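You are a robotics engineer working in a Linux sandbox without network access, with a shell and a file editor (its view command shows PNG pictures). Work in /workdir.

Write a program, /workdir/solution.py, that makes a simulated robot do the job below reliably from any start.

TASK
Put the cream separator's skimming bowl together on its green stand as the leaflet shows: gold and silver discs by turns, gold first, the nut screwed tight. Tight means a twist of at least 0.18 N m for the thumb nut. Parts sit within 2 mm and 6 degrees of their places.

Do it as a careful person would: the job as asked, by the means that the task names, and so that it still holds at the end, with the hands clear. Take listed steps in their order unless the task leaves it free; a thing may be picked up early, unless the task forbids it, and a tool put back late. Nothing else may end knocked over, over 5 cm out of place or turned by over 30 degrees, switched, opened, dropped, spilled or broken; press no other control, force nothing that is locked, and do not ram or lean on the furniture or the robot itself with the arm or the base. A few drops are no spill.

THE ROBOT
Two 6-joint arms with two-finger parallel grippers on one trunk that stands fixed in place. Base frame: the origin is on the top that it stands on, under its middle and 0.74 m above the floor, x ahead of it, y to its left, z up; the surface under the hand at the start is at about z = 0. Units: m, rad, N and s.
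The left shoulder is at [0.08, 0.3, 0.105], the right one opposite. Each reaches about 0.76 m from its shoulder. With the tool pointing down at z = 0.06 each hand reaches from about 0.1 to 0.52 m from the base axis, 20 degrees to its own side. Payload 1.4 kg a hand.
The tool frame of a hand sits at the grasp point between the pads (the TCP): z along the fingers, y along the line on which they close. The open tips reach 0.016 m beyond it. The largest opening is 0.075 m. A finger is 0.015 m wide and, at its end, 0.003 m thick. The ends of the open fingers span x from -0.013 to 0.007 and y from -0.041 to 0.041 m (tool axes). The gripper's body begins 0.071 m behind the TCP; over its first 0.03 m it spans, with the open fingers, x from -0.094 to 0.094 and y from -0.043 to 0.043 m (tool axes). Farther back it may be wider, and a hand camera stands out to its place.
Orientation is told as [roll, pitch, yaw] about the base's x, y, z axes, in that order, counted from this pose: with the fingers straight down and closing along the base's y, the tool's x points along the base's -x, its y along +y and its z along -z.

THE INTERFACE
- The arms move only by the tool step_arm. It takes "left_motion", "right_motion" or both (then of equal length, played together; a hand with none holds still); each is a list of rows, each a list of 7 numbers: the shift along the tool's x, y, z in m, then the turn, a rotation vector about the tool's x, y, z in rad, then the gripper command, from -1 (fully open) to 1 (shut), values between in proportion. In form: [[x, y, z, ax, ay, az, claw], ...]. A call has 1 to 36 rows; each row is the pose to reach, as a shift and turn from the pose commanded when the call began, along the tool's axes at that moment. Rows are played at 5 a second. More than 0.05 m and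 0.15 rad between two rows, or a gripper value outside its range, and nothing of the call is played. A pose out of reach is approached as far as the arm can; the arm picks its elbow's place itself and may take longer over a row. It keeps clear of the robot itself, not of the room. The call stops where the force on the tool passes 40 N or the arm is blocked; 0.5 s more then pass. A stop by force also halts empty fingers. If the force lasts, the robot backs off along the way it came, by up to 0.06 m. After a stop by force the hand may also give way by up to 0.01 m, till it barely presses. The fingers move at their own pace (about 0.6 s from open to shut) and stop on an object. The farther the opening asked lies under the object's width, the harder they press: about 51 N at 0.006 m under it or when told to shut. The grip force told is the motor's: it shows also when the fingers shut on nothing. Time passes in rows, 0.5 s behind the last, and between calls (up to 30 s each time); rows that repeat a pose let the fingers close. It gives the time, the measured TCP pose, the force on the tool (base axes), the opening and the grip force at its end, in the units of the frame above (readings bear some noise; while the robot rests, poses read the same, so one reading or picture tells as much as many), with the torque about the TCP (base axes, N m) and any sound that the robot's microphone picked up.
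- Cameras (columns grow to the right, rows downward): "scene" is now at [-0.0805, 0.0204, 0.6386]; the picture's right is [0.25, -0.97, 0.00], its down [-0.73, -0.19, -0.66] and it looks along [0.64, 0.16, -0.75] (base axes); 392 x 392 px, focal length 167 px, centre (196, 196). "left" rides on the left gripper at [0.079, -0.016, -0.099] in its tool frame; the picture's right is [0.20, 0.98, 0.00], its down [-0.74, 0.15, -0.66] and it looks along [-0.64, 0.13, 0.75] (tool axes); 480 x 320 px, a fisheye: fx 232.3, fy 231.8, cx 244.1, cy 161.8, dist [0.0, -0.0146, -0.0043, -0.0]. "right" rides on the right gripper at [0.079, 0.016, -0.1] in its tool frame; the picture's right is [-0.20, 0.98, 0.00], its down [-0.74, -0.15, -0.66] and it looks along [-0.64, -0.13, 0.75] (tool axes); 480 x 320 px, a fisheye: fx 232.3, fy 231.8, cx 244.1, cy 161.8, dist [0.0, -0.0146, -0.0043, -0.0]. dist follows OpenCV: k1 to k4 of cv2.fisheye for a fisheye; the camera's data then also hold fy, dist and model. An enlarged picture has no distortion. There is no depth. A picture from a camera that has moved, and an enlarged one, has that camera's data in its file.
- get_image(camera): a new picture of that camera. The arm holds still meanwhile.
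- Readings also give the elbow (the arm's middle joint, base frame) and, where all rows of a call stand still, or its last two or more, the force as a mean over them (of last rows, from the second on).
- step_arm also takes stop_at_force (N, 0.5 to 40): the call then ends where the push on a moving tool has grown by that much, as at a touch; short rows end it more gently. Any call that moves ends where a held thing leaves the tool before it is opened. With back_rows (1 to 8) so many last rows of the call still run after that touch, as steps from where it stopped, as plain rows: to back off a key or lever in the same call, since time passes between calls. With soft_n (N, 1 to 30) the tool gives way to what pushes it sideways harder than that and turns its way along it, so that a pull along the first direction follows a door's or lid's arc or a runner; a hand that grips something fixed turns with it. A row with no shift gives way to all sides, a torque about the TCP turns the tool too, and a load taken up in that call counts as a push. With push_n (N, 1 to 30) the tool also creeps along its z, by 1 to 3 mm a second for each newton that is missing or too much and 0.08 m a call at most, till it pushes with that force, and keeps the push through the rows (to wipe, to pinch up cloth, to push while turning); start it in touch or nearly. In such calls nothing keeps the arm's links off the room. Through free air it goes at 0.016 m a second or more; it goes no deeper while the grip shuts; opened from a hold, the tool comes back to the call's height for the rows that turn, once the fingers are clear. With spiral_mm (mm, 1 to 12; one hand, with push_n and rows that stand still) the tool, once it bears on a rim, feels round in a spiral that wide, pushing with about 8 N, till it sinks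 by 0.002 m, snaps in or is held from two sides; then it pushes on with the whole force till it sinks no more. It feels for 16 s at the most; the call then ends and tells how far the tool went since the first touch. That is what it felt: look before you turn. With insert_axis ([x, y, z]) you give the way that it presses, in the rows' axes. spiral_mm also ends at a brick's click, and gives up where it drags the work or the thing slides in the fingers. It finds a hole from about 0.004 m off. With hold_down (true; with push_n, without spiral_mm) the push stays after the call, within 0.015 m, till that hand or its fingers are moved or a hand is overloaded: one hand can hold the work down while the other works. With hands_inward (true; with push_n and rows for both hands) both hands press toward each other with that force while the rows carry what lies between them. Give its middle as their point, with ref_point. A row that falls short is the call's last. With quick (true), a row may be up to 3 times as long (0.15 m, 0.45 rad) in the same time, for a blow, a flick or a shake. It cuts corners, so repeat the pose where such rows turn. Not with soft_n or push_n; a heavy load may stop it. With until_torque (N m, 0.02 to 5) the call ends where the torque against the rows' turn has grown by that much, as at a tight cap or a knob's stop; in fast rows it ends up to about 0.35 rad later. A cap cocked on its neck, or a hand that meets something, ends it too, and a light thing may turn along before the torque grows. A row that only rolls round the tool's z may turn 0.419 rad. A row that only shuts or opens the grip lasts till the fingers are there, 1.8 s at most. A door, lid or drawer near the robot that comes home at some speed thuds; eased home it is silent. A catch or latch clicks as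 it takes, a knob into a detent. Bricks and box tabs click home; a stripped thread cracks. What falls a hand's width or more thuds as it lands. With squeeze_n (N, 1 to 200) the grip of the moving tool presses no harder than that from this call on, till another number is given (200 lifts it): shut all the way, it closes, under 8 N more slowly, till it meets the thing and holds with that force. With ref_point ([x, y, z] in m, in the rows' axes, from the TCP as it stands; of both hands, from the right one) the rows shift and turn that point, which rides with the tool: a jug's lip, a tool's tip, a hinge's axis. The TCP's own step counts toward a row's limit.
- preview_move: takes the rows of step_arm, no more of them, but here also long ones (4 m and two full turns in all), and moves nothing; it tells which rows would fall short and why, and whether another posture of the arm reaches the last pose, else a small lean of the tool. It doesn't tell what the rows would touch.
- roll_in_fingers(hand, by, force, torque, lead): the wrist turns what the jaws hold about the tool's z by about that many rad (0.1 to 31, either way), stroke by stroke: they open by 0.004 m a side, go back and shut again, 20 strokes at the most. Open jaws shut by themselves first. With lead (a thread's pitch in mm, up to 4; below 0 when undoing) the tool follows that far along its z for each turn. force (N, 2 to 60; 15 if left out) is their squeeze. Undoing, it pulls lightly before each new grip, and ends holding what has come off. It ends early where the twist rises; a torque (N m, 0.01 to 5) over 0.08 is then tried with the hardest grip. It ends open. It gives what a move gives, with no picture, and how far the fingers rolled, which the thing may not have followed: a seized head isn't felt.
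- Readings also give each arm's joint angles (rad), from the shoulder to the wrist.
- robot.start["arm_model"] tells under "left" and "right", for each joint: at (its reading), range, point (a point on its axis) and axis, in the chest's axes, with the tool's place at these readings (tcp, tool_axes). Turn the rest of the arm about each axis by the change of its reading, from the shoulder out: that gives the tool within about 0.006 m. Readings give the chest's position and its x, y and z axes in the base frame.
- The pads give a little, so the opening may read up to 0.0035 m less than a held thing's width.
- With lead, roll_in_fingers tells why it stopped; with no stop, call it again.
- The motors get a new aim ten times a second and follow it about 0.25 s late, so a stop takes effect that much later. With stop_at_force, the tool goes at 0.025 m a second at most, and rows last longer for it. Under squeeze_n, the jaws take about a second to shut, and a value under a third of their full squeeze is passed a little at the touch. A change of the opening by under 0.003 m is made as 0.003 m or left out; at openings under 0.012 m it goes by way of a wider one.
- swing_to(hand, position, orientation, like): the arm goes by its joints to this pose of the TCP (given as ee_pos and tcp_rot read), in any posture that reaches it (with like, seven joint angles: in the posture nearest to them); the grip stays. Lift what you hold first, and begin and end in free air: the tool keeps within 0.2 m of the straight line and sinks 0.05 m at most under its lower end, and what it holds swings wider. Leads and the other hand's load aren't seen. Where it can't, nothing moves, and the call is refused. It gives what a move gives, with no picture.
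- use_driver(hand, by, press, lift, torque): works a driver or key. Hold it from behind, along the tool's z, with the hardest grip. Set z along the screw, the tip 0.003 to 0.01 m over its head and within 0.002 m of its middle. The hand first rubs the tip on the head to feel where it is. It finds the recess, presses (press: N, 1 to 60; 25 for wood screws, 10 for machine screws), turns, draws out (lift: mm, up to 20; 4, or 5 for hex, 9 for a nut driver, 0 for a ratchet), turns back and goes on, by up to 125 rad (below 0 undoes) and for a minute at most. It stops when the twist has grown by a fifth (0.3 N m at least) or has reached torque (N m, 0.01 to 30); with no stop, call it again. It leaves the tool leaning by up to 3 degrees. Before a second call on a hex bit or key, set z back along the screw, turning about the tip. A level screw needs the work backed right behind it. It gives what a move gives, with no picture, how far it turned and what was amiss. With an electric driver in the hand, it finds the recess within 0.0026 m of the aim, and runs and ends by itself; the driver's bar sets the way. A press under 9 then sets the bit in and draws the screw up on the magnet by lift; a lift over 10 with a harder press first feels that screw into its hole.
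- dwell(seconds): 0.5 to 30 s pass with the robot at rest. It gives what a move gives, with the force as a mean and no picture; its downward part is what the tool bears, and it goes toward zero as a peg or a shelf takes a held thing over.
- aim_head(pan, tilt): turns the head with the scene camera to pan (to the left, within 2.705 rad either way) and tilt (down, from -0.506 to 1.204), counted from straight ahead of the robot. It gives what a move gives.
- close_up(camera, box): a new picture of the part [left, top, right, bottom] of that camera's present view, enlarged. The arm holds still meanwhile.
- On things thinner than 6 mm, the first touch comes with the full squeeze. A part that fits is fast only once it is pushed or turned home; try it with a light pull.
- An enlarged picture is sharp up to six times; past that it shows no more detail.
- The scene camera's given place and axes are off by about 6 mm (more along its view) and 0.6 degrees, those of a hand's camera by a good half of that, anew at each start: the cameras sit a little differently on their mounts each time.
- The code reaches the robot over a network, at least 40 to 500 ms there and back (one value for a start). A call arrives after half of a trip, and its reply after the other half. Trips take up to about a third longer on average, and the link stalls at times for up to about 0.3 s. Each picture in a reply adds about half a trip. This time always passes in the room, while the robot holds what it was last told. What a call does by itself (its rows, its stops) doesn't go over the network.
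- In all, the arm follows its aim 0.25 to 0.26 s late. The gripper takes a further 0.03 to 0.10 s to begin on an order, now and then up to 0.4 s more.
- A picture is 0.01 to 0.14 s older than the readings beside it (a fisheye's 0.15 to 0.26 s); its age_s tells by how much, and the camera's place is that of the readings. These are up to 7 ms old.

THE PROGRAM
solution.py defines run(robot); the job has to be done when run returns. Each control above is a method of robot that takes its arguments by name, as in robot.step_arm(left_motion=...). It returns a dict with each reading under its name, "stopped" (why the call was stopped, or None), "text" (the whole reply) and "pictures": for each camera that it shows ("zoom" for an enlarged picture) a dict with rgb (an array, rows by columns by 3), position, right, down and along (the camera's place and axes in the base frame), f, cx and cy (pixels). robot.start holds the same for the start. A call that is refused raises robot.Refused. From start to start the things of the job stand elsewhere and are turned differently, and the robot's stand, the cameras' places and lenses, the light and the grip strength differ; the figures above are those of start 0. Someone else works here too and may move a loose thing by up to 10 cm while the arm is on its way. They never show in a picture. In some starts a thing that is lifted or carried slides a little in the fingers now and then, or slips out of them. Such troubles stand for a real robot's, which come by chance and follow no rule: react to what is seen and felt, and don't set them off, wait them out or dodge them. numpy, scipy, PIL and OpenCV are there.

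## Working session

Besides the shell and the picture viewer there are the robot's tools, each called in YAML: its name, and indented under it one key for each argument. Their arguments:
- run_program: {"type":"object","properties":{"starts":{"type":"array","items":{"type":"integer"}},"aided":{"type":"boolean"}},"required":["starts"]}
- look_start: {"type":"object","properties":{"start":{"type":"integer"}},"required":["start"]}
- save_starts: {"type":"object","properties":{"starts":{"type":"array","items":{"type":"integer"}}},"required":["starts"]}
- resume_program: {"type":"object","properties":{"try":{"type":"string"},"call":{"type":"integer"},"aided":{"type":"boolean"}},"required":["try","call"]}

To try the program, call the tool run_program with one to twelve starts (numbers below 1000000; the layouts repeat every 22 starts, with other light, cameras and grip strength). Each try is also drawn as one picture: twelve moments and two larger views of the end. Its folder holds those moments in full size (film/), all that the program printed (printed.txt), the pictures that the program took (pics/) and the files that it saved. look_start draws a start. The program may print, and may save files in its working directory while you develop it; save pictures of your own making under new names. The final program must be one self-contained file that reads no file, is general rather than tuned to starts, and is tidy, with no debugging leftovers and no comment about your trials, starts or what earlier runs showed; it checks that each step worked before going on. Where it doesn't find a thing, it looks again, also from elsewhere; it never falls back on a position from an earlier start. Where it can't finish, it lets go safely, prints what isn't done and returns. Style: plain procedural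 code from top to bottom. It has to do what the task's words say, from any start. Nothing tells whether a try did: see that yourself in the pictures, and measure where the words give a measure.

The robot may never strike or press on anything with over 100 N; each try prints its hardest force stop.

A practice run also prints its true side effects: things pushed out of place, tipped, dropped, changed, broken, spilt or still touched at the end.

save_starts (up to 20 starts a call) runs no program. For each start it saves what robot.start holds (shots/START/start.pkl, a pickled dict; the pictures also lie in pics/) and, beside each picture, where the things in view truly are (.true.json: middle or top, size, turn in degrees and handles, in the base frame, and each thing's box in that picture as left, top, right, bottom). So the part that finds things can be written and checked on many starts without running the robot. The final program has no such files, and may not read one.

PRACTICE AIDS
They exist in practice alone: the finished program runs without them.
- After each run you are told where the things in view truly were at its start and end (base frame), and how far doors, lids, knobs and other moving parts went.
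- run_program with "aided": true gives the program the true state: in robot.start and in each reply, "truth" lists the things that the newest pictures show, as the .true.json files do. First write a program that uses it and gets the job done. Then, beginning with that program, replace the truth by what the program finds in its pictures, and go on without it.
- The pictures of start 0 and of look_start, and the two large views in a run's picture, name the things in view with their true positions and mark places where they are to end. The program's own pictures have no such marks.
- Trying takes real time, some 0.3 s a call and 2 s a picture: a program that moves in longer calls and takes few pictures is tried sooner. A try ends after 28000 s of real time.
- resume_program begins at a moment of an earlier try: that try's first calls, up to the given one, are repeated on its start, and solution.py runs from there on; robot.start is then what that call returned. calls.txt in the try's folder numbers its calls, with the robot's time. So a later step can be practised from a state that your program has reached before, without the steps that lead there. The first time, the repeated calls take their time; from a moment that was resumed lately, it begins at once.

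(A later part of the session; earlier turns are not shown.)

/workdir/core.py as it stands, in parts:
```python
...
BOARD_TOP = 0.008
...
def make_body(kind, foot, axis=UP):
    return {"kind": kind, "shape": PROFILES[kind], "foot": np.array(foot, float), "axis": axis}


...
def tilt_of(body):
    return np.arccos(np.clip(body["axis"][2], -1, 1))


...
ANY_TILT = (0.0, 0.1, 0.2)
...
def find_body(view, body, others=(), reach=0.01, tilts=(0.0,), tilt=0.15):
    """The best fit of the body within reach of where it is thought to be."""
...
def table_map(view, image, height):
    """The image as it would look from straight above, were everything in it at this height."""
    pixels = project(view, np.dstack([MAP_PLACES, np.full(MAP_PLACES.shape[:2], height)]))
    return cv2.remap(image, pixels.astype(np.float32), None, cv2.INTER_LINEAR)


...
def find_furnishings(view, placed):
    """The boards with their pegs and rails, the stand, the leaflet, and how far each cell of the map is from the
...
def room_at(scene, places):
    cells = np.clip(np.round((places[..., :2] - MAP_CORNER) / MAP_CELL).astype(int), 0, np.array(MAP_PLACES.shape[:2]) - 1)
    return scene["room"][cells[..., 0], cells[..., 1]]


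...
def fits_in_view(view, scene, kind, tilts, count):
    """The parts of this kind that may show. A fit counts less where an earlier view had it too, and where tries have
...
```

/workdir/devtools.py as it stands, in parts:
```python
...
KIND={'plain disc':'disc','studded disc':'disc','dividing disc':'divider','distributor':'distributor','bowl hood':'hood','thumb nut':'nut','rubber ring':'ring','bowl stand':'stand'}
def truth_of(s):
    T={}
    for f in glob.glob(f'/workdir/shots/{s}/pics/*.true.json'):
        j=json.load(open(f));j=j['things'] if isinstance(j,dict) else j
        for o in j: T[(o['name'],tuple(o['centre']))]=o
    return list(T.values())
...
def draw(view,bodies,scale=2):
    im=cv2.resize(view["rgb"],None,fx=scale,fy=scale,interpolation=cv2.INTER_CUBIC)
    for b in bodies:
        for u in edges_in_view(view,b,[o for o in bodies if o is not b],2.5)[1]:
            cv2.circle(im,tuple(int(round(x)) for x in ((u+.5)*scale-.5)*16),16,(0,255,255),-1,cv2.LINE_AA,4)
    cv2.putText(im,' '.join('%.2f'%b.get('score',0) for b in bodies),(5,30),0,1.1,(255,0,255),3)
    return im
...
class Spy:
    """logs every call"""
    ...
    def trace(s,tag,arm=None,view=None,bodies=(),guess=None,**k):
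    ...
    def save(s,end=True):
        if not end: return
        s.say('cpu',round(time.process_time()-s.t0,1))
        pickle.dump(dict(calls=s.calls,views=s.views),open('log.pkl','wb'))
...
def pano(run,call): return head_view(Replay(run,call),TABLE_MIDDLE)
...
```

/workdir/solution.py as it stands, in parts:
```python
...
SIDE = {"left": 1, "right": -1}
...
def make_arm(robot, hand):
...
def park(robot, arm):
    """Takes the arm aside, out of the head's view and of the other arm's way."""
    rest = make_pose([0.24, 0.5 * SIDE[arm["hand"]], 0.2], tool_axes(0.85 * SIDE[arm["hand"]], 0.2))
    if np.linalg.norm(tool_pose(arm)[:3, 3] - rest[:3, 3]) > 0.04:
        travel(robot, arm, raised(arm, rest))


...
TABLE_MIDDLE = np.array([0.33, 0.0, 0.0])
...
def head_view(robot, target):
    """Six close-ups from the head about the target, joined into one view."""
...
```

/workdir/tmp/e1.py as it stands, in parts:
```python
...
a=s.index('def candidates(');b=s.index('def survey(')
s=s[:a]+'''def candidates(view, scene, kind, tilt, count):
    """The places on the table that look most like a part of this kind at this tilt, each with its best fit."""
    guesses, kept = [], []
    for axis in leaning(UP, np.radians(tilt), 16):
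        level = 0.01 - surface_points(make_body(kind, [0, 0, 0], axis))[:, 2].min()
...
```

View /workdir/runs/024_start57/film.png

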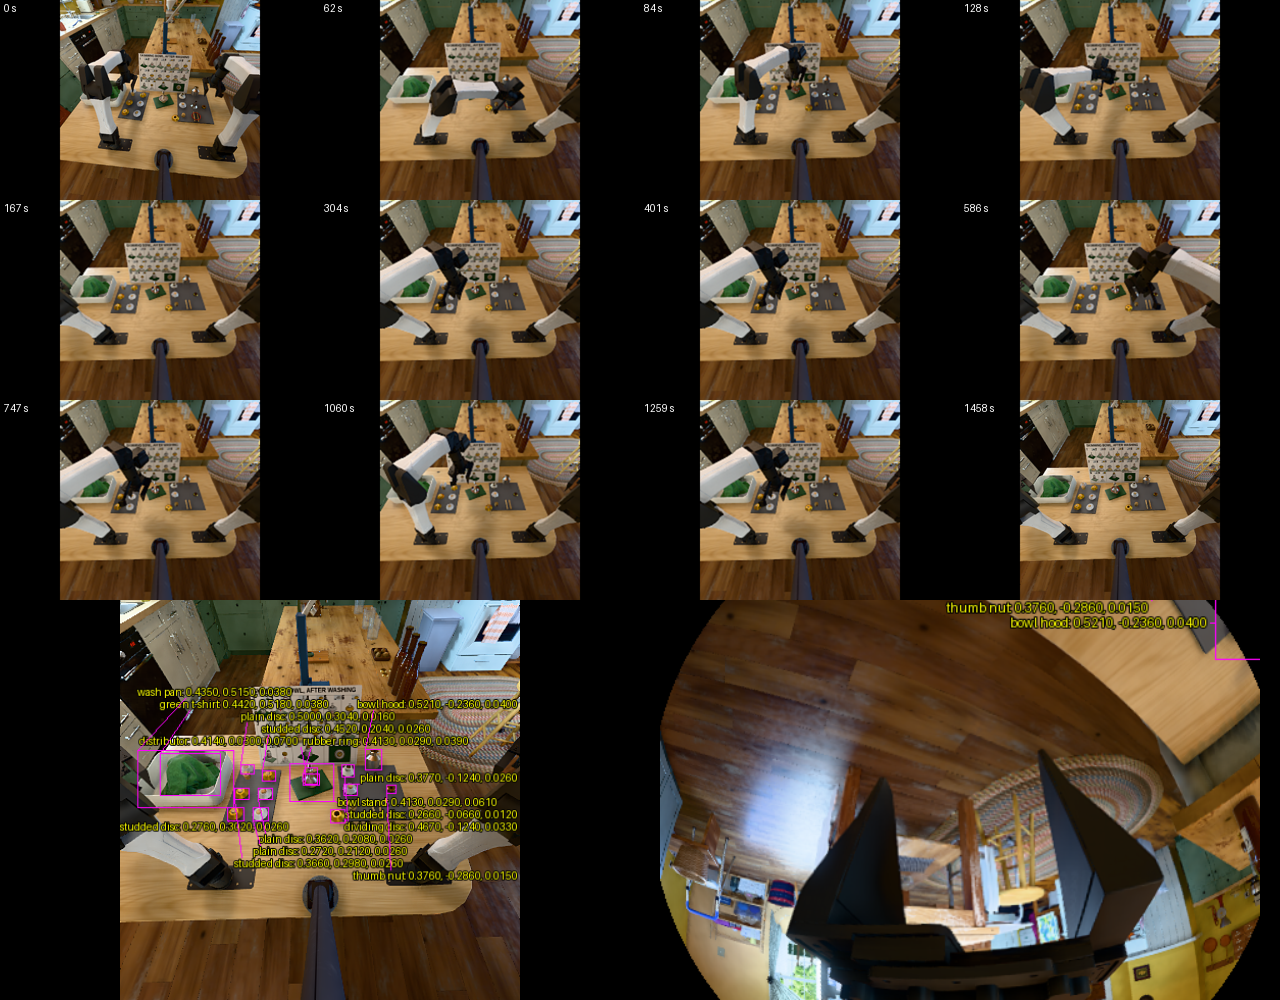

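```bash
cd /workdir; cat > tmp/x.py <<'E'
import sys; sys.path.insert(0,'/workdir')
from devtools import *
core.trace=lambda *a,**k:0
run='024_start57'
calls=[l.split() for l in open(f'runs/{run}/calls.txt')]
heads=[int(c[0]) for c in calls if c[3]=='aim_head'];print(heads)
v=pano(run,heads[0])
sc=find_furnishings(v,[]);sc.update(placed=[],parts=[],failures=[])
print(sc['walls'],sc['blocks'][:1],sc['stand']['foot'])
print('room',room_at(sc,np.array([.521,-.236,0])))
for f in fits_in_view(v,sc,'hood',[0],11): print(np.round(f['foot'],3),round(f['score'],2),round(np.degrees(tilt_of(f))),room_at(sc,f['foot']))
b=find_body(v,make_body('hood',[.521,-.236,.006]),(),.03,ANY_TILT);print(b['foot'],b['score'],b['axis'])
im=draw(v,[b],1)
m=table_map(v,v['rgb'],BOARD_TOP);m[sc['room']==0]//=2
cv2.imwrite('tmp/a.png',im[...,::-1]);cv2.imwrite('tmp/b.png',cv2.resize(m[::-1,::-1,::-1],None,fx=2,fy=2))
E
python tmp/x.py; cat tmp/cases.py; cat tmp/t8.py; cat tmp/sv2.py
```

```text
[9, 66, 91, 116, 131, 155, 179, 204, 230, 255, 280, 305, 329, 354, 369]
[array([[ 0.49904923, -0.17440769,  0.        ],
       [ 0.49171922,  0.24552834,  0.        ],
       [ 0.64902639, -0.17178983,  0.26      ],
       [ 0.64169638,  0.2481462 ,  0.26      ],
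       [ 0.64902639, -0.17178983,  0.        ],
       [ 0.64169638,  0.2481462 ,  0.        ]])] [{'middle': array([ 0.359, -0.211]), 'yaw': np.float64(0.0), 'size': array([0.27 , 0.25 , 0.008]), 'score': 0.6461998572716346}] [0.39186936 0.0261914  0.        ]
room 0.06151319
[ 0.415 -0.113  0.008] 0.45 14 0.082
[ 0.256 -0.213  0.011] 0.42 6 0.21340156
[ 0.511 -0.106  0.009] 0.46 17 0.0
[0.228 0.266 0.009] 0.4 17 0.13151318
[0.231 0.191 0.006] 0.36 11 0.19053955
[0.385 0.029 0.01 ] 0.48 0 0.112
[0.381 0.187 0.008] 0.34 0 0.1135752
[0.373 0.012 0.023] 0.44 24 0.12200001
[0.31  0.186 0.003] 0.3 5 0.1811814
[0.37  0.172 0.02 ] 0.36 23 0.124000005
[ 0.317 -0.116  0.008] 0.41 0 0.18
[ 0.49775135 -0.23906752  0.00080948] 0.7449772103120016 [ 0.27523421 -0.00141979  0.96137616]
import sys;sys.path.insert(0,'/workdir')
from devtools import *
core.trace=lambda *a,**k:0
def case(run,n,first=None):
    if first is not None: return pano(run,first),pano(run,n)
    L=pickle.load(open(f'/workdir/runs/{run}/log.pkl','rb'));P=[e for e in L['views'] if e['tag']=='parts']
    return review(P[0]),review([e for e in P if e['n']==n][0])
PL=[(k,z) for k,_,z in STEPS]
CASES=[('023_start28',57,None,PL[:1],'distributor'),('023_start33',58,None,PL[:1],'distributor'),('023_start32',35,None,[],'ring'),
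 ('023_start35',82,None,PL[:2],'divider'),('023_start35',131,None,PL[:2]+[('divider',.044)],'hood'),
 ('022_start20',168,10,PL[:9],'disc'),('022_start20',188,10,PL[:9],'disc'),('022_start20',225,10,PL[:9],'disc'),
 ('022_start21',43,10,PL[:1],'distributor'),('022_start21',128,10,PL[:5],'disc'),('022_start21',179,10,PL[:7],'disc'),('022_start21',232,10,PL[:9],'disc')]
import sys;sys.path.insert(0,'/workdir/tmp')
from cases import *
from multiprocessing import Pool
class R: pass
def job(c):
    cv2.setNumThreads(1)
    run,n,first,placed,kind=c;a,b=case(run,n,first)
    r=R();r.start=pickle.load(open(f'shots/0/start.pkl','rb'));arms=[make_arm(r,h) for h in SIDE]
    core.park=lambda *a:0;core.head_view=lambda *x:b
    old=list(STEPS)
    if run=='023_start35': STEPS[:]=[old[i] for i in(0,1,10,11,12,2,3,4,5,6,7,8,9)]
    S={'placed':placed,'first view':a,'failures':[],'parts':[]};t=time.time();survey(r,arms,S)
    o=f'{run} {n} {kind} t{time.time()-t:.0f} n{len(S["parts"])}/{13-len(placed)} '+' '.join(f"{(p['metal'] or p['kind'])[:3]}{'!%.0f:'%np.degrees(tilt_of(p)) if is_fallen(p) else ''}{p['score']*100:.0f}" for p in S['parts'])
    k,m,z=STEPS[len(placed)];STEPS[:]=old
    for p in alike(S['parts'],k,m):
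        for arm in arms:
            g,me=plan_grip(arm,S,p,z+FITS[k]['drop'])
            if is_fallen(p) and g: o+=f"\n     {arm['hand']} {np.round(middle_of(p)*1e3)} merit {me:.1f} foot {g['at_foot']} yaw {np.degrees(g['yaw']):.0f} toolz {grip_pose(p,g)[:3,2].round(2)} y {grip_pose(p,g)[2,1]:.2f} z.axis {grip_pose(p,g)[:3,2]@p['axis']:.2f}"
    return o
if __name__=='__main__':
    with Pool(2) as p: print('\n'.join(p.map(job,CASES,1)))
import sys;sys.path.insert(0,'/workdir')
from devtools import *
from multiprocessing import Pool
P=pickle.load(open('tmp/panos.pkl','rb'))
W=['ring','distributor']+['disc']*8+['divider','hood','nut']
def job(s):
    cv2.setNumThreads(1)
    t=time.time();v=review(P[s]);T=scene_from_truth(truth_of(s%22));S=find_furnishings(v,[]);o=[]
    if S is None: return f'{s} none',None
    S.update(parts=[],placed=[],failures=[]);core.trace=lambda *a,**k:0;add_parts(v,S);d0=(S["stand"]["foot"]-T["stand"]["foot"])
    o.append(f'== {s} t{time.time()-t:.1f} n{len(S["parts"])} stand {np.round(d0[:2]*1e3)} '+' '.join('%.2f'%b['score'] for b in S['blocks'] if b['size'][1]>.01))
    for b in S['parts']:
        q=min(T['parts'],key=lambda q:apart(q,b));d=(b['foot']-q['foot']-d0)*1e3;e=np.degrees(np.linalg.norm(b['axis']-q['axis']))
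        bad=q['kind']!=b['kind'] or q['colour']!=b['metal']
        if bad or abs(d[2])>1.5 or e>3 or np.linalg.norm(d)>13 or b['score']<.64 or room_at(S,b['foot'])<.06: o.append(f"   {'BAD' if bad else ''} {b['kind']} {b['score']:.2f} d{np.round(d)} z{q['foot'][2]*1e3:.0f} tilt {np.degrees(tilt_of(q)):.0f}/{np.degrees(tilt_of(b)):.0f} err {e:.0f} room {room_at(S,b['foot'])*1e3:.0f}")
    return '\n'.join(o),S
if __name__=='__main__':
    with Pool(2) as p: R=p.map(job,list(P))
    print('\n'.join(r[0] for r in R));pickle.dump(dict(zip(P,[r[1] for r in R])),open('tmp/scenes.pkl','wb'))
```

View /workdir/tmp/a.png

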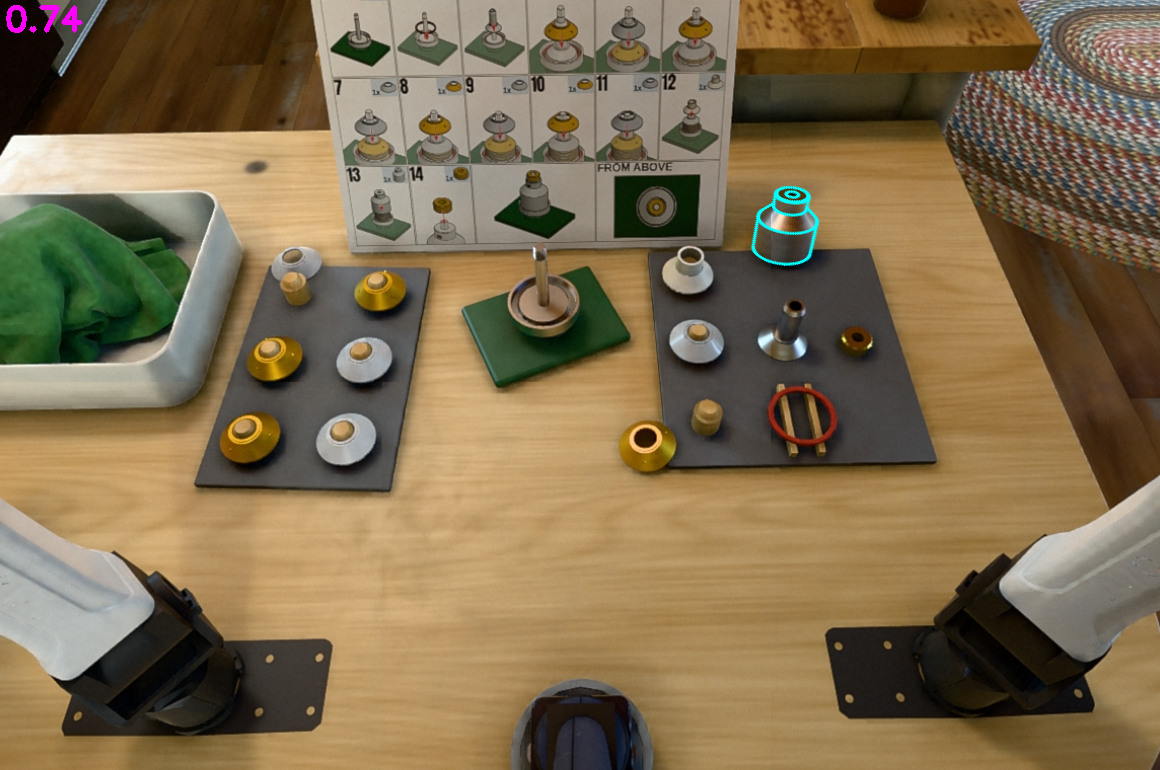

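```bash
cd /workdir; python - <<'E'
from devtools import *
for s in range(20):
    T=truth_of(s)
    print(s,[(o['name'][:6],np.round(o['centre'],3).tolist(),o['tilt']) for o in T if o['name'] in KIND and (o['tilt']>2 or o['centre'][0]>.48 or abs(o['centre'][1])>.36 or o['centre'][0]<.22)])
E
```

```text
0 [('studde', [0.231, 0.397, 0.016], 0), ('plain ', [0.247, 0.262, 0.015], 15), ('studde', [0.222, -0.036, 0.012], 10), ('plain ', [0.453, 0.385, 0.026], 0), ('studde', [0.364, 0.393, 0.026], 0)]
1 [('rubber', [0.215, -0.213, 0.02], 0), ('plain ', [0.219, 0.152, 0.014], 15), ('studde', [0.165, -0.066, 0.012], 9), ('plain ', [0.466, 0.296, 0.015], 15), ('plain ', [0.31, -0.081, 0.014], 15)]
2 [('studde', [0.224, -0.17, 0.013], 11), ('dividi', [0.474, -0.077, 0.022], 15)]
3 [('studde', [0.221, -0.142, 0.012], 10), ('plain ', [0.504, 0.317, 0.016], 0), ('bowl h', [0.493, -0.353, 0.038], 9)]
4 [('studde', [0.22, -0.124, 0.012], 10)]
5 [('studde', [0.226, -0.097, 0.012], 10)]
6 [('studde', [0.228, -0.088, 0.013], 11), ('bowl h', [0.487, -0.275, 0.042], 0)]
7 [('studde', [0.225, 0.363, 0.014], 14), ('plain ', [0.284, 0.188, 0.012], 10), ('studde', [0.22, -0.029, 0.012], 9)]
8 [('studde', [0.222, 0.309, 0.014], 14), ('studde', [0.219, -0.086, 0.012], 9)]
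9 [('bowl h', [0.508, -0.227, 0.042], 0)]
10 [('studde', [0.196, -0.086, 0.012], 10)]
11 [('bowl h', [0.487, -0.309, 0.042], 0)]
12 [('studde', [0.243, 0.332, 0.014], 14), ('plain ', [0.5, 0.311, 0.016], 0), ('bowl h', [0.495, -0.234, 0.042], 0)]
13 [('studde', [0.266, -0.066, 0.012], 10), ('plain ', [0.5, 0.304, 0.016], 0), ('bowl h', [0.521, -0.236, 0.04], 14)]
14 [('studde', [0.177, -0.207, 0.012], 10)]
15 [('studde', [0.21, -0.119, 0.013], 11), ('plain ', [0.528, 0.301, 0.013], 11), ('bowl h', [0.511, -0.298, 0.038], 10)]
16 [('plain ', [0.366, 0.209, 0.014], 13)]
17 [('plain ', [0.266, 0.21, 0.014], 13), ('bowl h', [0.491, -0.249, 0.042], 0)]
18 [('studde', [0.457, 0.16, 0.014], 13), ('bowl h', [0.509, -0.277, 0.042], 0)]
19 [('studde', [0.211, -0.206, 0.012], 10), ('plain ', [0.339, -0.208, 0.02], 10), ('bowl h', [0.254, -0.324, 0.039], 12)]
```

```bash
cd /workdir; cat > tmp/sol_pano.py <<'E'
import sys; sys.path.insert(0,'/workdir')
from devtools import *
def run(robot):
    spy=Spy(robot)
    arms=[make_arm(spy,h) for h in SIDE]
    for a in arms: park(spy,a)
    v=head_view(spy,TABLE_MIDDLE)
    spy.trace('pano',None,v)
    spy.views[-1]['truth']=list({(o['name'],tuple(o['centre'])):o for o in robot.start['truth']+spy.truth}.values())
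    spy.save()
E
cp tmp/sol_pano.py solution.py
```

```text
(no output)
```

run_program:
  starts: [110,111,112,113,114,115,116,117,118,119,120]
  aided: true

```text
start 110: the program ran to its end; ended at 9 s after 9 calls; force stops 0; side effects: none; picture: runs/025_start110/film.png
truly, at the start (base frame, m): bowl stand middle [0.441, 0.136, 0.061], turned -84.0 degrees; rubber ring middle [0.287, -0.114, 0.02], turned -90.0 degrees; distributor middle [0.39, -0.106, 0.037], turned -19.0 degrees; studded disc middle [0.231, 0.397, 0.016], turned -144.0 degrees; plain disc middle [0.346, 0.261, 0.016], turned 175.0 degrees; studded disc middle [0.446, 0.295, 0.026], turned -15.0 degrees; plain disc middle [0.247, 0.262, 0.015], turned 30.0 degrees; studded disc middle [0.222, -0.036, 0.012], turned -107.0 degrees; plain disc middle [0.453, 0.385, 0.026], turned 105.0 degrees; studded disc middle [0.364, 0.393, 0.026], turned 145.0 degrees; plain disc middle [0.377, -0.024, 0.026], turned -170.0 degrees; dividing disc middle [0.467, -0.024, 0.033], turned -90.0 degrees; bowl hood middle [0.474, -0.199, 0.042], turned 169.0 degrees; thumb nut middle [0.303, -0.196, 0.015], turned 149.0 degrees; disc board middle [0.36, 0.348, 0.019], turned -95.0 degrees; hood board middle [0.377, -0.11, 0.019], turned -90.0 degrees
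truly, at the end (base frame, m): bowl stand middle [0.441, 0.136, 0.061], turned -84.0 degrees; rubber ring middle [0.287, -0.114, 0.02], turned -90.0 degrees; distributor middle [0.39, -0.106, 0.037], turned -19.0 degrees; studded disc middle [0.231, 0.397, 0.016], turned -144.0 degrees; plain disc middle [0.346, 0.261, 0.016], turned 175.0 degrees; studded disc middle [0.446, 0.295, 0.026], turned -15.0 degrees; plain disc middle [0.247, 0.262, 0.015], turned 30.0 degrees; studded disc middle [0.222, -0.036, 0.012], turned -107.0 degrees; plain disc middle [0.453, 0.385, 0.026], turned 105.0 degrees; studded disc middle [0.364, 0.393, 0.026], turned 145.0 degrees; plain disc middle [0.377, -0.024, 0.026], turned -170.0 degrees; dividing disc middle [0.467, -0.024, 0.033], turned -90.0 degrees; bowl hood middle [0.474, -0.199, 0.042], turned 169.0 degrees; thumb nut middle [0.303, -0.196, 0.015], turned 149.0 degrees; disc board middle [0.36, 0.348, 0.019], turned -95.0 degrees; green t-shirt middle [0.442, 0.618, 0.038], its own corners (two of the hem, then the upper outer ends) [[0.372, 0.619, 0.006], [0.429, 0.618, 0.005], [0.469, 0.524, 0.005], [0.382, 0.7, 0.009]], the middle of its top edge [0.534, 0.612, 0.006], 21% lying open

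start 111: the program ran to its end; ended at 8 s after 9 calls; force stops 0; side effects: none; picture: runs/025_start111/film.png
truly, at the start (base frame, m): bowl stand middle [0.37, 0.042, 0.061], turned -94.0 degrees; rubber ring middle [0.215, -0.213, 0.02], turned -92.0 degrees; distributor middle [0.405, -0.207, 0.037], turned 120.0 degrees; studded disc middle [0.235, 0.294, 0.026], turned -90.0 degrees; plain disc middle [0.326, 0.205, 0.026], turned -50.0 degrees; studded disc middle [0.416, 0.206, 0.026], turned -10.0 degrees; plain disc middle [0.219, 0.152, 0.014], turned -20.0 degrees; studded disc middle [0.165, -0.066, 0.012], turned 172.0 degrees; plain disc middle [0.466, 0.296, 0.015], turned 180.0 degrees; studded disc middle [0.325, 0.295, 0.026], turned 150.0 degrees; plain disc middle [0.31, -0.081, 0.014], turned 174.0 degrees; dividing disc middle [0.398, -0.129, 0.033], turned -92.0 degrees; bowl hood middle [0.395, -0.292, 0.042], turned -79.0 degrees; thumb nut middle [0.298, -0.269, 0.015], turned 179.0 degrees; disc board middle [0.326, 0.25, 0.019], turned -90.0 degrees; hood board middle [0.305, -0.212, 0.019], turned -92.0 degrees
truly, at the end (base frame, m): bowl stand middle [0.37, 0.042, 0.061], turned -94.0 degrees; rubber ring middle [0.215, -0.213, 0.02], turned -92.0 degrees; distributor middle [0.405, -0.207, 0.037], turned 120.0 degrees; studded disc middle [0.235, 0.294, 0.026], turned -90.0 degrees; plain disc middle [0.326, 0.205, 0.026], turned -50.0 degrees; studded disc middle [0.416, 0.206, 0.026], turned -10.0 degrees; plain disc middle [0.219, 0.152, 0.014], turned -20.0 degrees; studded disc middle [0.165, -0.066, 0.012], turned 172.0 degrees; plain disc middle [0.466, 0.296, 0.015], turned 180.0 degrees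; studded disc middle [0.325, 0.295, 0.026], turned 150.0 degrees; plain disc middle [0.31, -0.081, 0.014], turned 174.0 degrees; dividing disc middle [0.398, -0.129, 0.033], turned -92.0 degrees; bowl hood middle [0.395, -0.292, 0.042], turned -79.0 degrees; thumb nut middle [0.298, -0.269, 0.015], turned 179.0 degrees; green t-shirt middle [0.392, 0.518, 0.038], its own corners (two of the hem, then the upper outer ends) [[0.322, 0.519, 0.006], [0.379, 0.518, 0.005], [0.419, 0.424, 0.005], [0.332, 0.6, 0.009]], the middle of its top edge [0.484, 0.512, 0.006], 21% lying open; wash pan middle [0.385, 0.515, 0.038], turned -90.0 degrees

start 112: the program ran to its end; ended at 8 s after 9 calls; force stops 0; side effects: none; picture: runs/025_start112/film.png
truly, at the start (base frame, m): bowl stand middle [0.403, 0.051, 0.061], turned 101.0 degrees; rubber ring middle [0.287, -0.214, 0.02], turned -90.0 degrees; distributor middle [0.382, -0.214, 0.037], turned -90.0 degrees; studded disc middle [0.249, 0.324, 0.016], turned 110.0 degrees; plain disc middle [0.376, 0.217, 0.026], turned -50.0 degrees; studded disc middle [0.466, 0.217, 0.026], turned -10.0 degrees; plain disc middle [0.286, 0.216, 0.026], turned 30.0 degrees; studded disc middle [0.224, -0.17, 0.013], turned -117.0 degrees; plain disc middle [0.465, 0.307, 0.026], turned 110.0 degrees; studded disc middle [0.375, 0.307, 0.026], turned 150.0 degrees; plain disc middle [0.377, -0.124, 0.026], turned -170.0 degrees; dividing disc middle [0.474, -0.077, 0.022], turned -159.0 degrees; bowl hood middle [0.48, -0.293, 0.042], turned 33.0 degrees; thumb nut middle [0.312, -0.273, 0.015], turned 91.0 degrees; disc board middle [0.375, 0.262, 0.019], turned -90.0 degrees; hood board middle [0.377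, -0.21, 0.019], turned -90.0 degrees
truly, at the end (base frame, m): bowl stand middle [0.403, 0.051, 0.061], turned 101.0 degrees; rubber ring middle [0.287, -0.214, 0.02], turned -90.0 degrees; distributor middle [0.382, -0.214, 0.037], turned -90.0 degrees; studded disc middle [0.249, 0.324, 0.016], turned 110.0 degrees; plain disc middle [0.376, 0.217, 0.026], turned -50.0 degrees; studded disc middle [0.466, 0.217, 0.026], turned -10.0 degrees; plain disc middle [0.286, 0.216, 0.026], turned 30.0 degrees; studded disc middle [0.224, -0.17, 0.013], turned -117.0 degrees; plain disc middle [0.465, 0.307, 0.026], turned 110.0 degrees; studded disc middle [0.375, 0.307, 0.026], turned 150.0 degrees; plain disc middle [0.377, -0.124, 0.026], turned -170.0 degrees; dividing disc middle [0.474, -0.077, 0.022], turned -159.0 degrees; bowl hood middle [0.48, -0.293, 0.042], turned 33.0 degrees; thumb nut middle [0.312, -0.273, 0.015], turned 91.0 degrees; green t-shirt middle [0.442, 0.518, 0.038], its own corners (two of the hem, then the upper outer ends) [[0.372, 0.519, 0.006], [0.429, 0.518, 0.005], [0.469, 0.424, 0.005], [0.382, 0.6, 0.009]], the middle of its top edge [0.534, 0.512, 0.006], 21% lying open; wash pan middle [0.435, 0.515, 0.038], turned -90.0 degrees

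start 113: the program ran to its end; ended at 9 s after 9 calls; force stops 0; side effects: none; picture: runs/025_start113/film.png
truly, at the start (base frame, m): bowl stand middle [0.42, 0.065, 0.061], turned -98.0 degrees; rubber ring middle [0.287, -0.214, 0.02], turned -90.0 degrees; distributor middle [0.286, -0.048, 0.029], turned -54.0 degrees; studded disc middle [0.243, 0.318, 0.016], turned -93.0 degrees; plain disc middle [0.377, 0.213, 0.026], turned -50.0 degrees; studded disc middle [0.467, 0.213, 0.026], turned -10.0 degrees; plain disc middle [0.287, 0.213, 0.026], turned 30.0 degrees; studded disc middle [0.221, -0.142, 0.012], turned 30.0 degrees; plain disc middle [0.504, 0.317, 0.016], turned 40.0 degrees; studded disc middle [0.377, 0.303, 0.026], turned 150.0 degrees; plain disc middle [0.377, -0.124, 0.026], turned -170.0 degrees; dividing disc middle [0.474, -0.187, 0.023], turned -86.0 degrees; bowl hood middle [0.493, -0.353, 0.038], turned 65.0 degrees; thumb nut middle [0.401, -0.29, 0.015], turned -1.0 degrees; disc board middle [0.377, 0.258, 0.019], turned -90.0 degrees; hood board middle [0.377, -0.21, 0.019], turned -90.0 degrees
truly, at the end (base frame, m): bowl stand middle [0.42, 0.065, 0.061], turned -98.0 degrees; rubber ring middle [0.287, -0.214, 0.02], turned -90.0 degrees; distributor middle [0.286, -0.048, 0.029], turned -54.0 degrees; studded disc middle [0.243, 0.318, 0.016], turned -93.0 degrees; plain disc middle [0.377, 0.213, 0.026], turned -50.0 degrees; studded disc middle [0.467, 0.213, 0.026], turned -10.0 degrees; plain disc middle [0.287, 0.213, 0.026], turned 30.0 degrees; studded disc middle [0.221, -0.142, 0.012], turned 30.0 degrees; plain disc middle [0.504, 0.317, 0.016], turned 40.0 degrees;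 studded disc middle [0.377, 0.303, 0.026], turned 150.0 degrees; plain disc middle [0.377, -0.124, 0.026], turned -170.0 degrees; dividing disc middle [0.474, -0.187, 0.023], turned -86.0 degrees; bowl hood middle [0.493, -0.353, 0.038], turned 65.0 degrees; thumb nut middle [0.401, -0.29, 0.015], turned -1.0 degrees; green t-shirt middle [0.442, 0.518, 0.038], its own corners (two of the hem, then the upper outer ends) [[0.372, 0.519, 0.006], [0.429, 0.518, 0.005], [0.469, 0.424, 0.005], [0.382, 0.6, 0.009]], the middle of its top edge [0.534, 0.512, 0.006], 21% lying open; wash pan middle [0.435, 0.515, 0.038], turned -90.0 degrees

start 114: the program ran to its end; ended at 10 s after 9 calls; force stops 0; side effects: none; picture: runs/025_start114/film.png
truly, at the start (base frame, m): bowl stand middle [0.357, 0.035, 0.061], turned -143.0 degrees; rubber ring middle [0.287, -0.214, 0.02], turned -90.0 degrees; distributor middle [0.423, -0.206, 0.037], turned 165.0 degrees; studded disc middle [0.28, 0.306, 0.026], turned -96.0 degrees; plain disc middle [0.36, 0.207, 0.026], turned -56.0 degrees; studded disc middle [0.45, 0.199, 0.026], turned -16.0 degrees; plain disc middle [0.271, 0.216, 0.026], turned 24.0 degrees; studded disc middle [0.22, -0.124, 0.012], turned 138.0 degrees; plain disc middle [0.459, 0.288, 0.026], turned 104.0 degrees; studded disc middle [0.369, 0.297, 0.026], turned 144.0 degrees; plain disc middle [0.377, -0.124, 0.026], turned -170.0 degrees; dividing disc middle [0.467, -0.124, 0.033], turned -90.0 degrees; bowl hood middle [0.474, -0.321, 0.042], turned 62.0 degrees; thumb nut middle [0.347, -0.295, 0.015], turned -90.0 degrees; disc board middle [0.365, 0.252, 0.019], turned -96.0 degrees; hood board middle [0.377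, -0.21, 0.019], turned -90.0 degrees
truly, at the end (base frame, m): bowl stand middle [0.357, 0.035, 0.061], turned -143.0 degrees; rubber ring middle [0.287, -0.214, 0.02], turned -90.0 degrees; distributor middle [0.423, -0.206, 0.037], turned 165.0 degrees; studded disc middle [0.28, 0.306, 0.026], turned -96.0 degrees; plain disc middle [0.36, 0.207, 0.026], turned -56.0 degrees; studded disc middle [0.45, 0.199, 0.026], turned -16.0 degrees; plain disc middle [0.271, 0.216, 0.026], turned 24.0 degrees; studded disc middle [0.22, -0.124, 0.012], turned 138.0 degrees; plain disc middle [0.459, 0.288, 0.026], turned 104.0 degrees; studded disc middle [0.369, 0.297, 0.026], turned 144.0 degrees; plain disc middle [0.377, -0.124, 0.026], turned -170.0 degrees; dividing disc middle [0.467, -0.124, 0.033], turned -90.0 degrees; bowl hood middle [0.474, -0.321, 0.042], turned 62.0 degrees; thumb nut middle [0.347, -0.295, 0.015], turned -90.0 degrees; green t-shirt middle [0.442, 0.518, 0.038], its own corners (two of the hem, then the upper outer ends) [[0.372, 0.519, 0.006], [0.429, 0.518, 0.005], [0.469, 0.424, 0.005], [0.382, 0.6, 0.009]], the middle of its top edge [0.534, 0.512, 0.006], 21% lying open; wash pan middle [0.435, 0.515, 0.038], turned -90.0 degrees

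start 115: the program ran to its end; ended at 11 s after 9 calls; force stops 0; side effects: none; picture: runs/025_start115/film.png
truly, at the start (base frame, m): bowl stand middle [0.385, 0.03, 0.061], turned 139.0 degrees; rubber ring middle [0.287, -0.214, 0.02], turned -90.0 degrees; distributor middle [0.382, -0.214, 0.037], turned -90.0 degrees; studded disc middle [0.287, 0.303, 0.026], turned -90.0 degrees; plain disc middle [0.377, 0.213, 0.026], turned -50.0 degrees; studded disc middle [0.462, 0.172, 0.016], turned 164.0 degrees; plain disc middle [0.287, 0.213, 0.026], turned 30.0 degrees; studded disc middle [0.226, -0.097, 0.012], turned -157.0 degrees; plain disc middle [0.467, 0.303, 0.026], turned 110.0 degrees; studded disc middle [0.377, 0.303, 0.026], turned 150.0 degrees; plain disc middle [0.377, -0.124, 0.026], turned -170.0 degrees; dividing disc middle [0.467, -0.124, 0.033], turned -90.0 degrees; bowl hood middle [0.423, -0.3, 0.042], turned -57.0 degrees; thumb nut middle [0.347, -0.295, 0.015], turned -90.0 degrees; disc board middle [0.377, 0.258, 0.019], turned -90.0 degrees; hood board middle [0.377, -0.21, 0.019], turned -90.0 degrees
truly, at the end (base frame, m): bowl stand middle [0.385, 0.03, 0.061], turned 139.0 degrees; rubber ring middle [0.287, -0.214, 0.02], turned -90.0 degrees; distributor middle [0.382, -0.214, 0.037], turned -90.0 degrees; studded disc middle [0.287, 0.303, 0.026], turned -90.0 degrees; plain disc middle [0.377, 0.213, 0.026], turned -50.0 degrees; studded disc middle [0.462, 0.172, 0.016], turned 164.0 degrees; plain disc middle [0.287, 0.213, 0.026], turned 30.0 degrees; studded disc middle [0.226, -0.097, 0.012], turned -157.0 degrees; plain disc middle [0.467, 0.303, 0.026], turned 110.0 degrees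; studded disc middle [0.377, 0.303, 0.026], turned 150.0 degrees; plain disc middle [0.377, -0.124, 0.026], turned -170.0 degrees; dividing disc middle [0.467, -0.124, 0.033], turned -90.0 degrees; bowl hood middle [0.423, -0.3, 0.042], turned -57.0 degrees; thumb nut middle [0.347, -0.295, 0.015], turned -90.0 degrees; green t-shirt middle [0.442, 0.518, 0.038], its own corners (two of the hem, then the upper outer ends) [[0.372, 0.519, 0.006], [0.429, 0.518, 0.005], [0.469, 0.424, 0.005], [0.382, 0.6, 0.009]], the middle of its top edge [0.534, 0.512, 0.006], 21% lying open; wash pan middle [0.435, 0.515, 0.038], turned -90.0 degrees

start 116: the program ran to its end; ended at 10 s after 9 calls; force stops 0; side effects: none; picture: runs/025_start116/film.png
truly, at the start (base frame, m): bowl stand middle [0.415, 0.027, 0.061], turned -73.0 degrees; rubber ring middle [0.269, -0.223, 0.02], turned -86.0 degrees; distributor middle [0.358, -0.224, 0.037], turned 2.0 degrees; studded disc middle [0.287, 0.303, 0.026], turned -90.0 degrees; plain disc middle [0.377, 0.213, 0.026], turned -50.0 degrees; studded disc middle [0.467, 0.213, 0.026], turned -10.0 degrees; plain disc middle [0.287, 0.213, 0.026], turned 30.0 degrees; studded disc middle [0.228, -0.088, 0.013], turned 91.0 degrees; plain disc middle [0.467, 0.303, 0.026], turned 110.0 degrees; studded disc middle [0.377, 0.303, 0.026], turned 150.0 degrees; plain disc middle [0.313, -0.131, 0.016], turned -4.0 degrees; dividing disc middle [0.394, -0.113, 0.023], turned -9.0 degrees; bowl hood middle [0.487, -0.275, 0.042], turned 33.0 degrees; thumb nut middle [0.315, -0.297, 0.015], turned -75.0 degrees; disc board middle [0.377, 0.258, 0.019], turned -90.0 degrees; hood board middle [0.359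, -0.212, 0.019], turned -86.0 degrees
truly, at the end (base frame, m): bowl stand middle [0.415, 0.027, 0.061], turned -73.0 degrees; rubber ring middle [0.269, -0.223, 0.02], turned -86.0 degrees; distributor middle [0.358, -0.224, 0.037], turned 2.0 degrees; studded disc middle [0.287, 0.303, 0.026], turned -90.0 degrees; plain disc middle [0.377, 0.213, 0.026], turned -50.0 degrees; studded disc middle [0.467, 0.213, 0.026], turned -10.0 degrees; plain disc middle [0.287, 0.213, 0.026], turned 30.0 degrees; studded disc middle [0.228, -0.088, 0.013], turned 91.0 degrees; plain disc middle [0.467, 0.303, 0.026], turned 110.0 degrees; studded disc middle [0.377, 0.303, 0.026], turned 150.0 degrees; plain disc middle [0.313, -0.131, 0.016], turned -4.0 degrees; dividing disc middle [0.394, -0.113, 0.023], turned -9.0 degrees; bowl hood middle [0.487, -0.275, 0.042], turned 33.0 degrees; thumb nut middle [0.315, -0.297, 0.015], turned -75.0 degrees; green t-shirt middle [0.442, 0.518, 0.038], its own corners (two of the hem, then the upper outer ends) [[0.372, 0.519, 0.006], [0.429, 0.518, 0.005], [0.469, 0.424, 0.005], [0.382, 0.6, 0.009]], the middle of its top edge [0.534, 0.512, 0.006], 21% lying open; wash pan middle [0.435, 0.515, 0.038], turned -90.0 degrees

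start 117: the program ran to its end; ended at 10 s after 9 calls; force stops 0; side effects: none; picture: runs/025_start117/film.png
truly, at the start (base frame, m): bowl stand middle [0.422, 0.079, 0.061], turned -103.0 degrees; rubber ring middle [0.265, -0.175, 0.02], turned -89.0 degrees; distributor middle [0.462, -0.174, 0.037], turned -109.0 degrees; studded disc middle [0.225, 0.363, 0.014], turned -128.0 degrees; plain disc middle [0.368, 0.258, 0.026], turned -46.0 degrees; studded disc middle [0.458, 0.264, 0.026], turned -6.0 degrees; plain disc middle [0.284, 0.188, 0.012], turned 26.0 degrees; studded disc middle [0.22, -0.029, 0.012], turned -147.0 degrees; plain disc middle [0.452, 0.354, 0.026], turned 114.0 degrees; studded disc middle [0.362, 0.348, 0.026], turned 154.0 degrees; plain disc middle [0.319, -0.122, 0.016], turned -43.0 degrees; dividing disc middle [0.444, -0.083, 0.033], turned -89.0 degrees; bowl hood middle [0.241, -0.271, 0.042], turned 15.0 degrees; thumb nut middle [0.356, -0.243, 0.015], turned 132.0 degrees; disc board middle [0.365, 0.303, 0.019], turned -86.0 degrees; hood board middle [0.355, -0.17, 0.019], turned -89.0 degrees
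truly, at the end (base frame, m): bowl stand middle [0.422, 0.079, 0.061], turned -103.0 degrees; rubber ring middle [0.265, -0.175, 0.02], turned -89.0 degrees; distributor middle [0.462, -0.174, 0.037], turned -109.0 degrees; studded disc middle [0.225, 0.363, 0.014], turned -128.0 degrees; plain disc middle [0.368, 0.258, 0.026], turned -46.0 degrees; studded disc middle [0.458, 0.264, 0.026], turned -6.0 degrees; plain disc middle [0.284, 0.188, 0.012], turned 26.0 degrees; studded disc middle [0.22, -0.029, 0.012], turned -147.0 degrees; plain disc middle [0.452, 0.354, 0.026], turned 114.0 degrees; studded disc middle [0.362, 0.348, 0.026], turned 154.0 degrees; plain disc middle [0.319, -0.122, 0.016], turned -43.0 degrees; dividing disc middle [0.444, -0.083, 0.033], turned -89.0 degrees; bowl hood middle [0.241, -0.271, 0.042], turned 15.0 degrees; thumb nut middle [0.356, -0.243, 0.015], turned 132.0 degrees; green t-shirt middle [0.442, 0.568, 0.038], its own corners (two of the hem, then the upper outer ends) [[0.372, 0.569, 0.006], [0.429, 0.568, 0.005], [0.469, 0.474, 0.005], [0.382, 0.65, 0.009]], the middle of its top edge [0.534, 0.562, 0.006], 21% lying open; wash pan middle [0.435, 0.565, 0.038], turned -90.0 degrees

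start 118: the program ran to its end; ended at 13 s after 9 calls; force stops 0; side effects: none; picture: runs/025_start118/film.png
truly, at the start (base frame, m): bowl stand middle [0.381, 0.042, 0.061], turned -110.0 degrees; rubber ring middle [0.287, -0.205, 0.02], turned -90.0 degrees; distributor middle [0.382, -0.205, 0.037], turned -90.0 degrees; studded disc middle [0.222, 0.309, 0.014], turned 117.0 degrees; plain disc middle [0.364, 0.205, 0.026], turned -45.0 degrees; studded disc middle [0.454, 0.212, 0.026], turned -5.0 degrees; plain disc middle [0.275, 0.198, 0.026], turned 35.0 degrees; studded disc middle [0.219, -0.086, 0.012], turned -52.0 degrees; plain disc middle [0.447, 0.302, 0.026], turned 115.0 degrees; studded disc middle [0.357, 0.295, 0.026], turned 155.0 degrees; plain disc middle [0.376, -0.115, 0.026], turned -170.0 degrees; dividing disc middle [0.466, -0.115, 0.033], turned -90.0 degrees; bowl hood middle [0.474, -0.314, 0.042], turned 111.0 degrees; thumb nut middle [0.347, -0.286, 0.015], turned -90.0 degrees; disc board middle [0.361, 0.25, 0.019], turned -85.0 degrees; hood board middle [0.377, -0.201, 0.019], turned -90.0 degrees
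truly, at the end (base frame, m): bowl stand middle [0.381, 0.042, 0.061], turned -110.0 degrees; rubber ring middle [0.287, -0.205, 0.02], turned -90.0 degrees; distributor middle [0.382, -0.205, 0.037], turned -90.0 degrees; studded disc middle [0.222, 0.309, 0.014], turned 117.0 degrees; plain disc middle [0.364, 0.205, 0.026], turned -45.0 degrees; studded disc middle [0.454, 0.212, 0.026], turned -5.0 degrees; plain disc middle [0.275, 0.198, 0.026], turned 35.0 degrees; studded disc middle [0.219, -0.086, 0.012], turned -52.0 degrees; plain disc middle [0.447, 0.302, 0.026], turned 115.0 degrees; studded disc middle [0.357, 0.295, 0.026], turned 155.0 degrees; plain disc middle [0.376, -0.115, 0.026], turned -170.0 degrees; dividing disc middle [0.466, -0.115, 0.033], turned -90.0 degrees; bowl hood middle [0.474, -0.314, 0.042], turned 111.0 degrees; thumb nut middle [0.347, -0.286, 0.015], turned -90.0 degrees; green t-shirt middle [0.442, 0.518, 0.038], its own corners (two of the hem, then the upper outer ends) [[0.372, 0.519, 0.006], [0.429, 0.518, 0.005], [0.469, 0.424, 0.005], [0.382, 0.6, 0.009]], the middle of its top edge [0.534, 0.512, 0.006], 21% lying open; wash pan middle [0.435, 0.515, 0.038], turned -90.0 degrees

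start 119: the program ran to its end; ended at 13 s after 9 calls; force stops 0; side effects: none; picture: runs/025_start119/film.png
truly, at the start (base frame, m): bowl stand middle [0.434, 0.023, 0.061], turned -100.0 degrees; rubber ring middle [0.287, -0.214, 0.02], turned -90.0 degrees; distributor middle [0.328, -0.124, 0.037], turned -75.0 degrees; studded disc middle [0.287, 0.303, 0.026], turned -90.0 degrees; plain disc middle [0.377, 0.213, 0.026], turned -50.0 degrees; studded disc middle [0.467, 0.213, 0.026], turned -10.0 degrees; plain disc middle [0.287, 0.213, 0.026], turned 30.0 degrees; studded disc middle [0.247, -0.141, 0.016], turned 112.0 degrees; plain disc middle [0.467, 0.303, 0.026], turned 110.0 degrees; studded disc middle [0.377, 0.303, 0.026], turned 150.0 degrees; plain disc middle [0.305, -0.047, 0.008], turned 2.0 degrees; dividing disc middle [0.467, -0.124, 0.033], turned -90.0 degrees; bowl hood middle [0.508, -0.227, 0.042], turned 68.0 degrees; thumb nut middle [0.347, -0.295, 0.015], turned -90.0 degrees; disc board middle [0.377, 0.258, 0.019], turned -90.0 degrees; hood board middle [0.377, -0.21, 0.019], turned -90.0 degrees
truly, at the end (base frame, m): bowl stand middle [0.434, 0.023, 0.061], turned -100.0 degrees; rubber ring middle [0.287, -0.214, 0.02], turned -90.0 degrees; distributor middle [0.328, -0.124, 0.037], turned -75.0 degrees; studded disc middle [0.287, 0.303, 0.026], turned -90.0 degrees; plain disc middle [0.377, 0.213, 0.026], turned -50.0 degrees; studded disc middle [0.467, 0.213, 0.026], turned -10.0 degrees; plain disc middle [0.287, 0.213, 0.026], turned 30.0 degrees; studded disc middle [0.247, -0.141, 0.016], turned 112.0 degrees; plain disc middle [0.467, 0.303, 0.026], turned 110.0 degrees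; studded disc middle [0.377, 0.303, 0.026], turned 150.0 degrees; plain disc middle [0.305, -0.047, 0.008], turned 2.0 degrees; dividing disc middle [0.467, -0.124, 0.033], turned -90.0 degrees; bowl hood middle [0.508, -0.227, 0.042], turned 68.0 degrees; thumb nut middle [0.347, -0.295, 0.015], turned -90.0 degrees; green t-shirt middle [0.442, 0.518, 0.038], its own corners (two of the hem, then the upper outer ends) [[0.372, 0.519, 0.006], [0.429, 0.518, 0.005], [0.469, 0.424, 0.005], [0.382, 0.6, 0.009]], the middle of its top edge [0.534, 0.512, 0.006], 21% lying open; wash pan middle [0.435, 0.515, 0.038], turned -90.0 degrees

start 120: the program ran to its end; ended at 11 s after 9 calls; force stops 0; side effects: none; picture: runs/025_start120/film.png
truly, at the start (base frame, m): bowl stand middle [0.413, 0.052, 0.061], turned 70.0 degrees; rubber ring middle [0.257, -0.207, 0.02], turned -87.0 degrees; distributor middle [0.352, -0.202, 0.037], turned -87.0 degrees; studded disc middle [0.268, 0.298, 0.026], turned -87.0 degrees; plain disc middle [0.363, 0.212, 0.026], turned -47.0 degrees; studded disc middle [0.453, 0.217, 0.026], turned -7.0 degrees; plain disc middle [0.273, 0.208, 0.026], turned 33.0 degrees; studded disc middle [0.196, -0.086, 0.012], turned 112.0 degrees; plain disc middle [0.448, 0.307, 0.026], turned 113.0 degrees; studded disc middle [0.358, 0.302, 0.026], turned 153.0 degrees; plain disc middle [0.299, -0.102, 0.016], turned -23.0 degrees; dividing disc middle [0.417, -0.168, 0.023], turned 92.0 degrees; bowl hood middle [0.406, -0.303, 0.042], turned -119.0 degrees; thumb nut middle [0.321, -0.285, 0.015], turned -87.0 degrees; disc board middle [0.361, 0.257, 0.019], turned -87.0 degrees; hood board middle [0.346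, -0.198, 0.019], turned -87.0 degrees
truly, at the end (base frame, m): bowl stand middle [0.413, 0.052, 0.061], turned 70.0 degrees; rubber ring middle [0.257, -0.207, 0.02], turned -87.0 degrees; distributor middle [0.352, -0.202, 0.037], turned -87.0 degrees; studded disc middle [0.268, 0.298, 0.026], turned -87.0 degrees; plain disc middle [0.363, 0.212, 0.026], turned -47.0 degrees; studded disc middle [0.453, 0.217, 0.026], turned -7.0 degrees; plain disc middle [0.273, 0.208, 0.026], turned 33.0 degrees; studded disc middle [0.196, -0.086, 0.012], turned 112.0 degrees; plain disc middle [0.448, 0.307, 0.026], turned 113.0 degrees; studded disc middle [0.358, 0.302, 0.026], turned 153.0 degrees; plain disc middle [0.299, -0.102, 0.016], turned -23.0 degrees; dividing disc middle [0.417, -0.168, 0.023], turned 92.0 degrees; bowl hood middle [0.406, -0.303, 0.042], turned -119.0 degrees; thumb nut middle [0.321, -0.285, 0.015], turned -87.0 degrees; green t-shirt middle [0.442, 0.518, 0.038], its own corners (two of the hem, then the upper outer ends) [[0.372, 0.519, 0.006], [0.429, 0.518, 0.005], [0.469, 0.424, 0.005], [0.382, 0.6, 0.009]], the middle of its top edge [0.534, 0.512, 0.006], 21% lying open; wash pan middle [0.435, 0.515, 0.038], turned -90.0 degrees
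```

```bash
cd /workdir; head -5 solution.py; ls -d runs/025* runs/026* 2>/dev/null; ls runs/025_start110; ls -la runs/025_start11?/log.pkl | head -3
```

```text
import sys; sys.path.insert(0,'/workdir')
from devtools import *
def run(robot):
    spy=Spy(robot)
    arms=[make_arm(spy,h) for h in SIDE]
runs/025_start110
runs/025_start111
runs/025_start112
runs/025_start113
runs/025_start114
runs/025_start115
runs/025_start116
runs/025_start117
runs/025_start118
runs/025_start119
runs/025_start120
calls.txt
film
film.png
log.pkl
log.txt
pics
printed.txt
solution.py
-rw-r--r-- 1 agent agent 2653619 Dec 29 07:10 runs/025_start110/log.pkl
-rw-r--r-- 1 agent agent 2681545 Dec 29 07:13 runs/025_start111/log.pkl
-rw-r--r-- 1 agent agent 2619795 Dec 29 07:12 runs/025_start112/log.pkl
```

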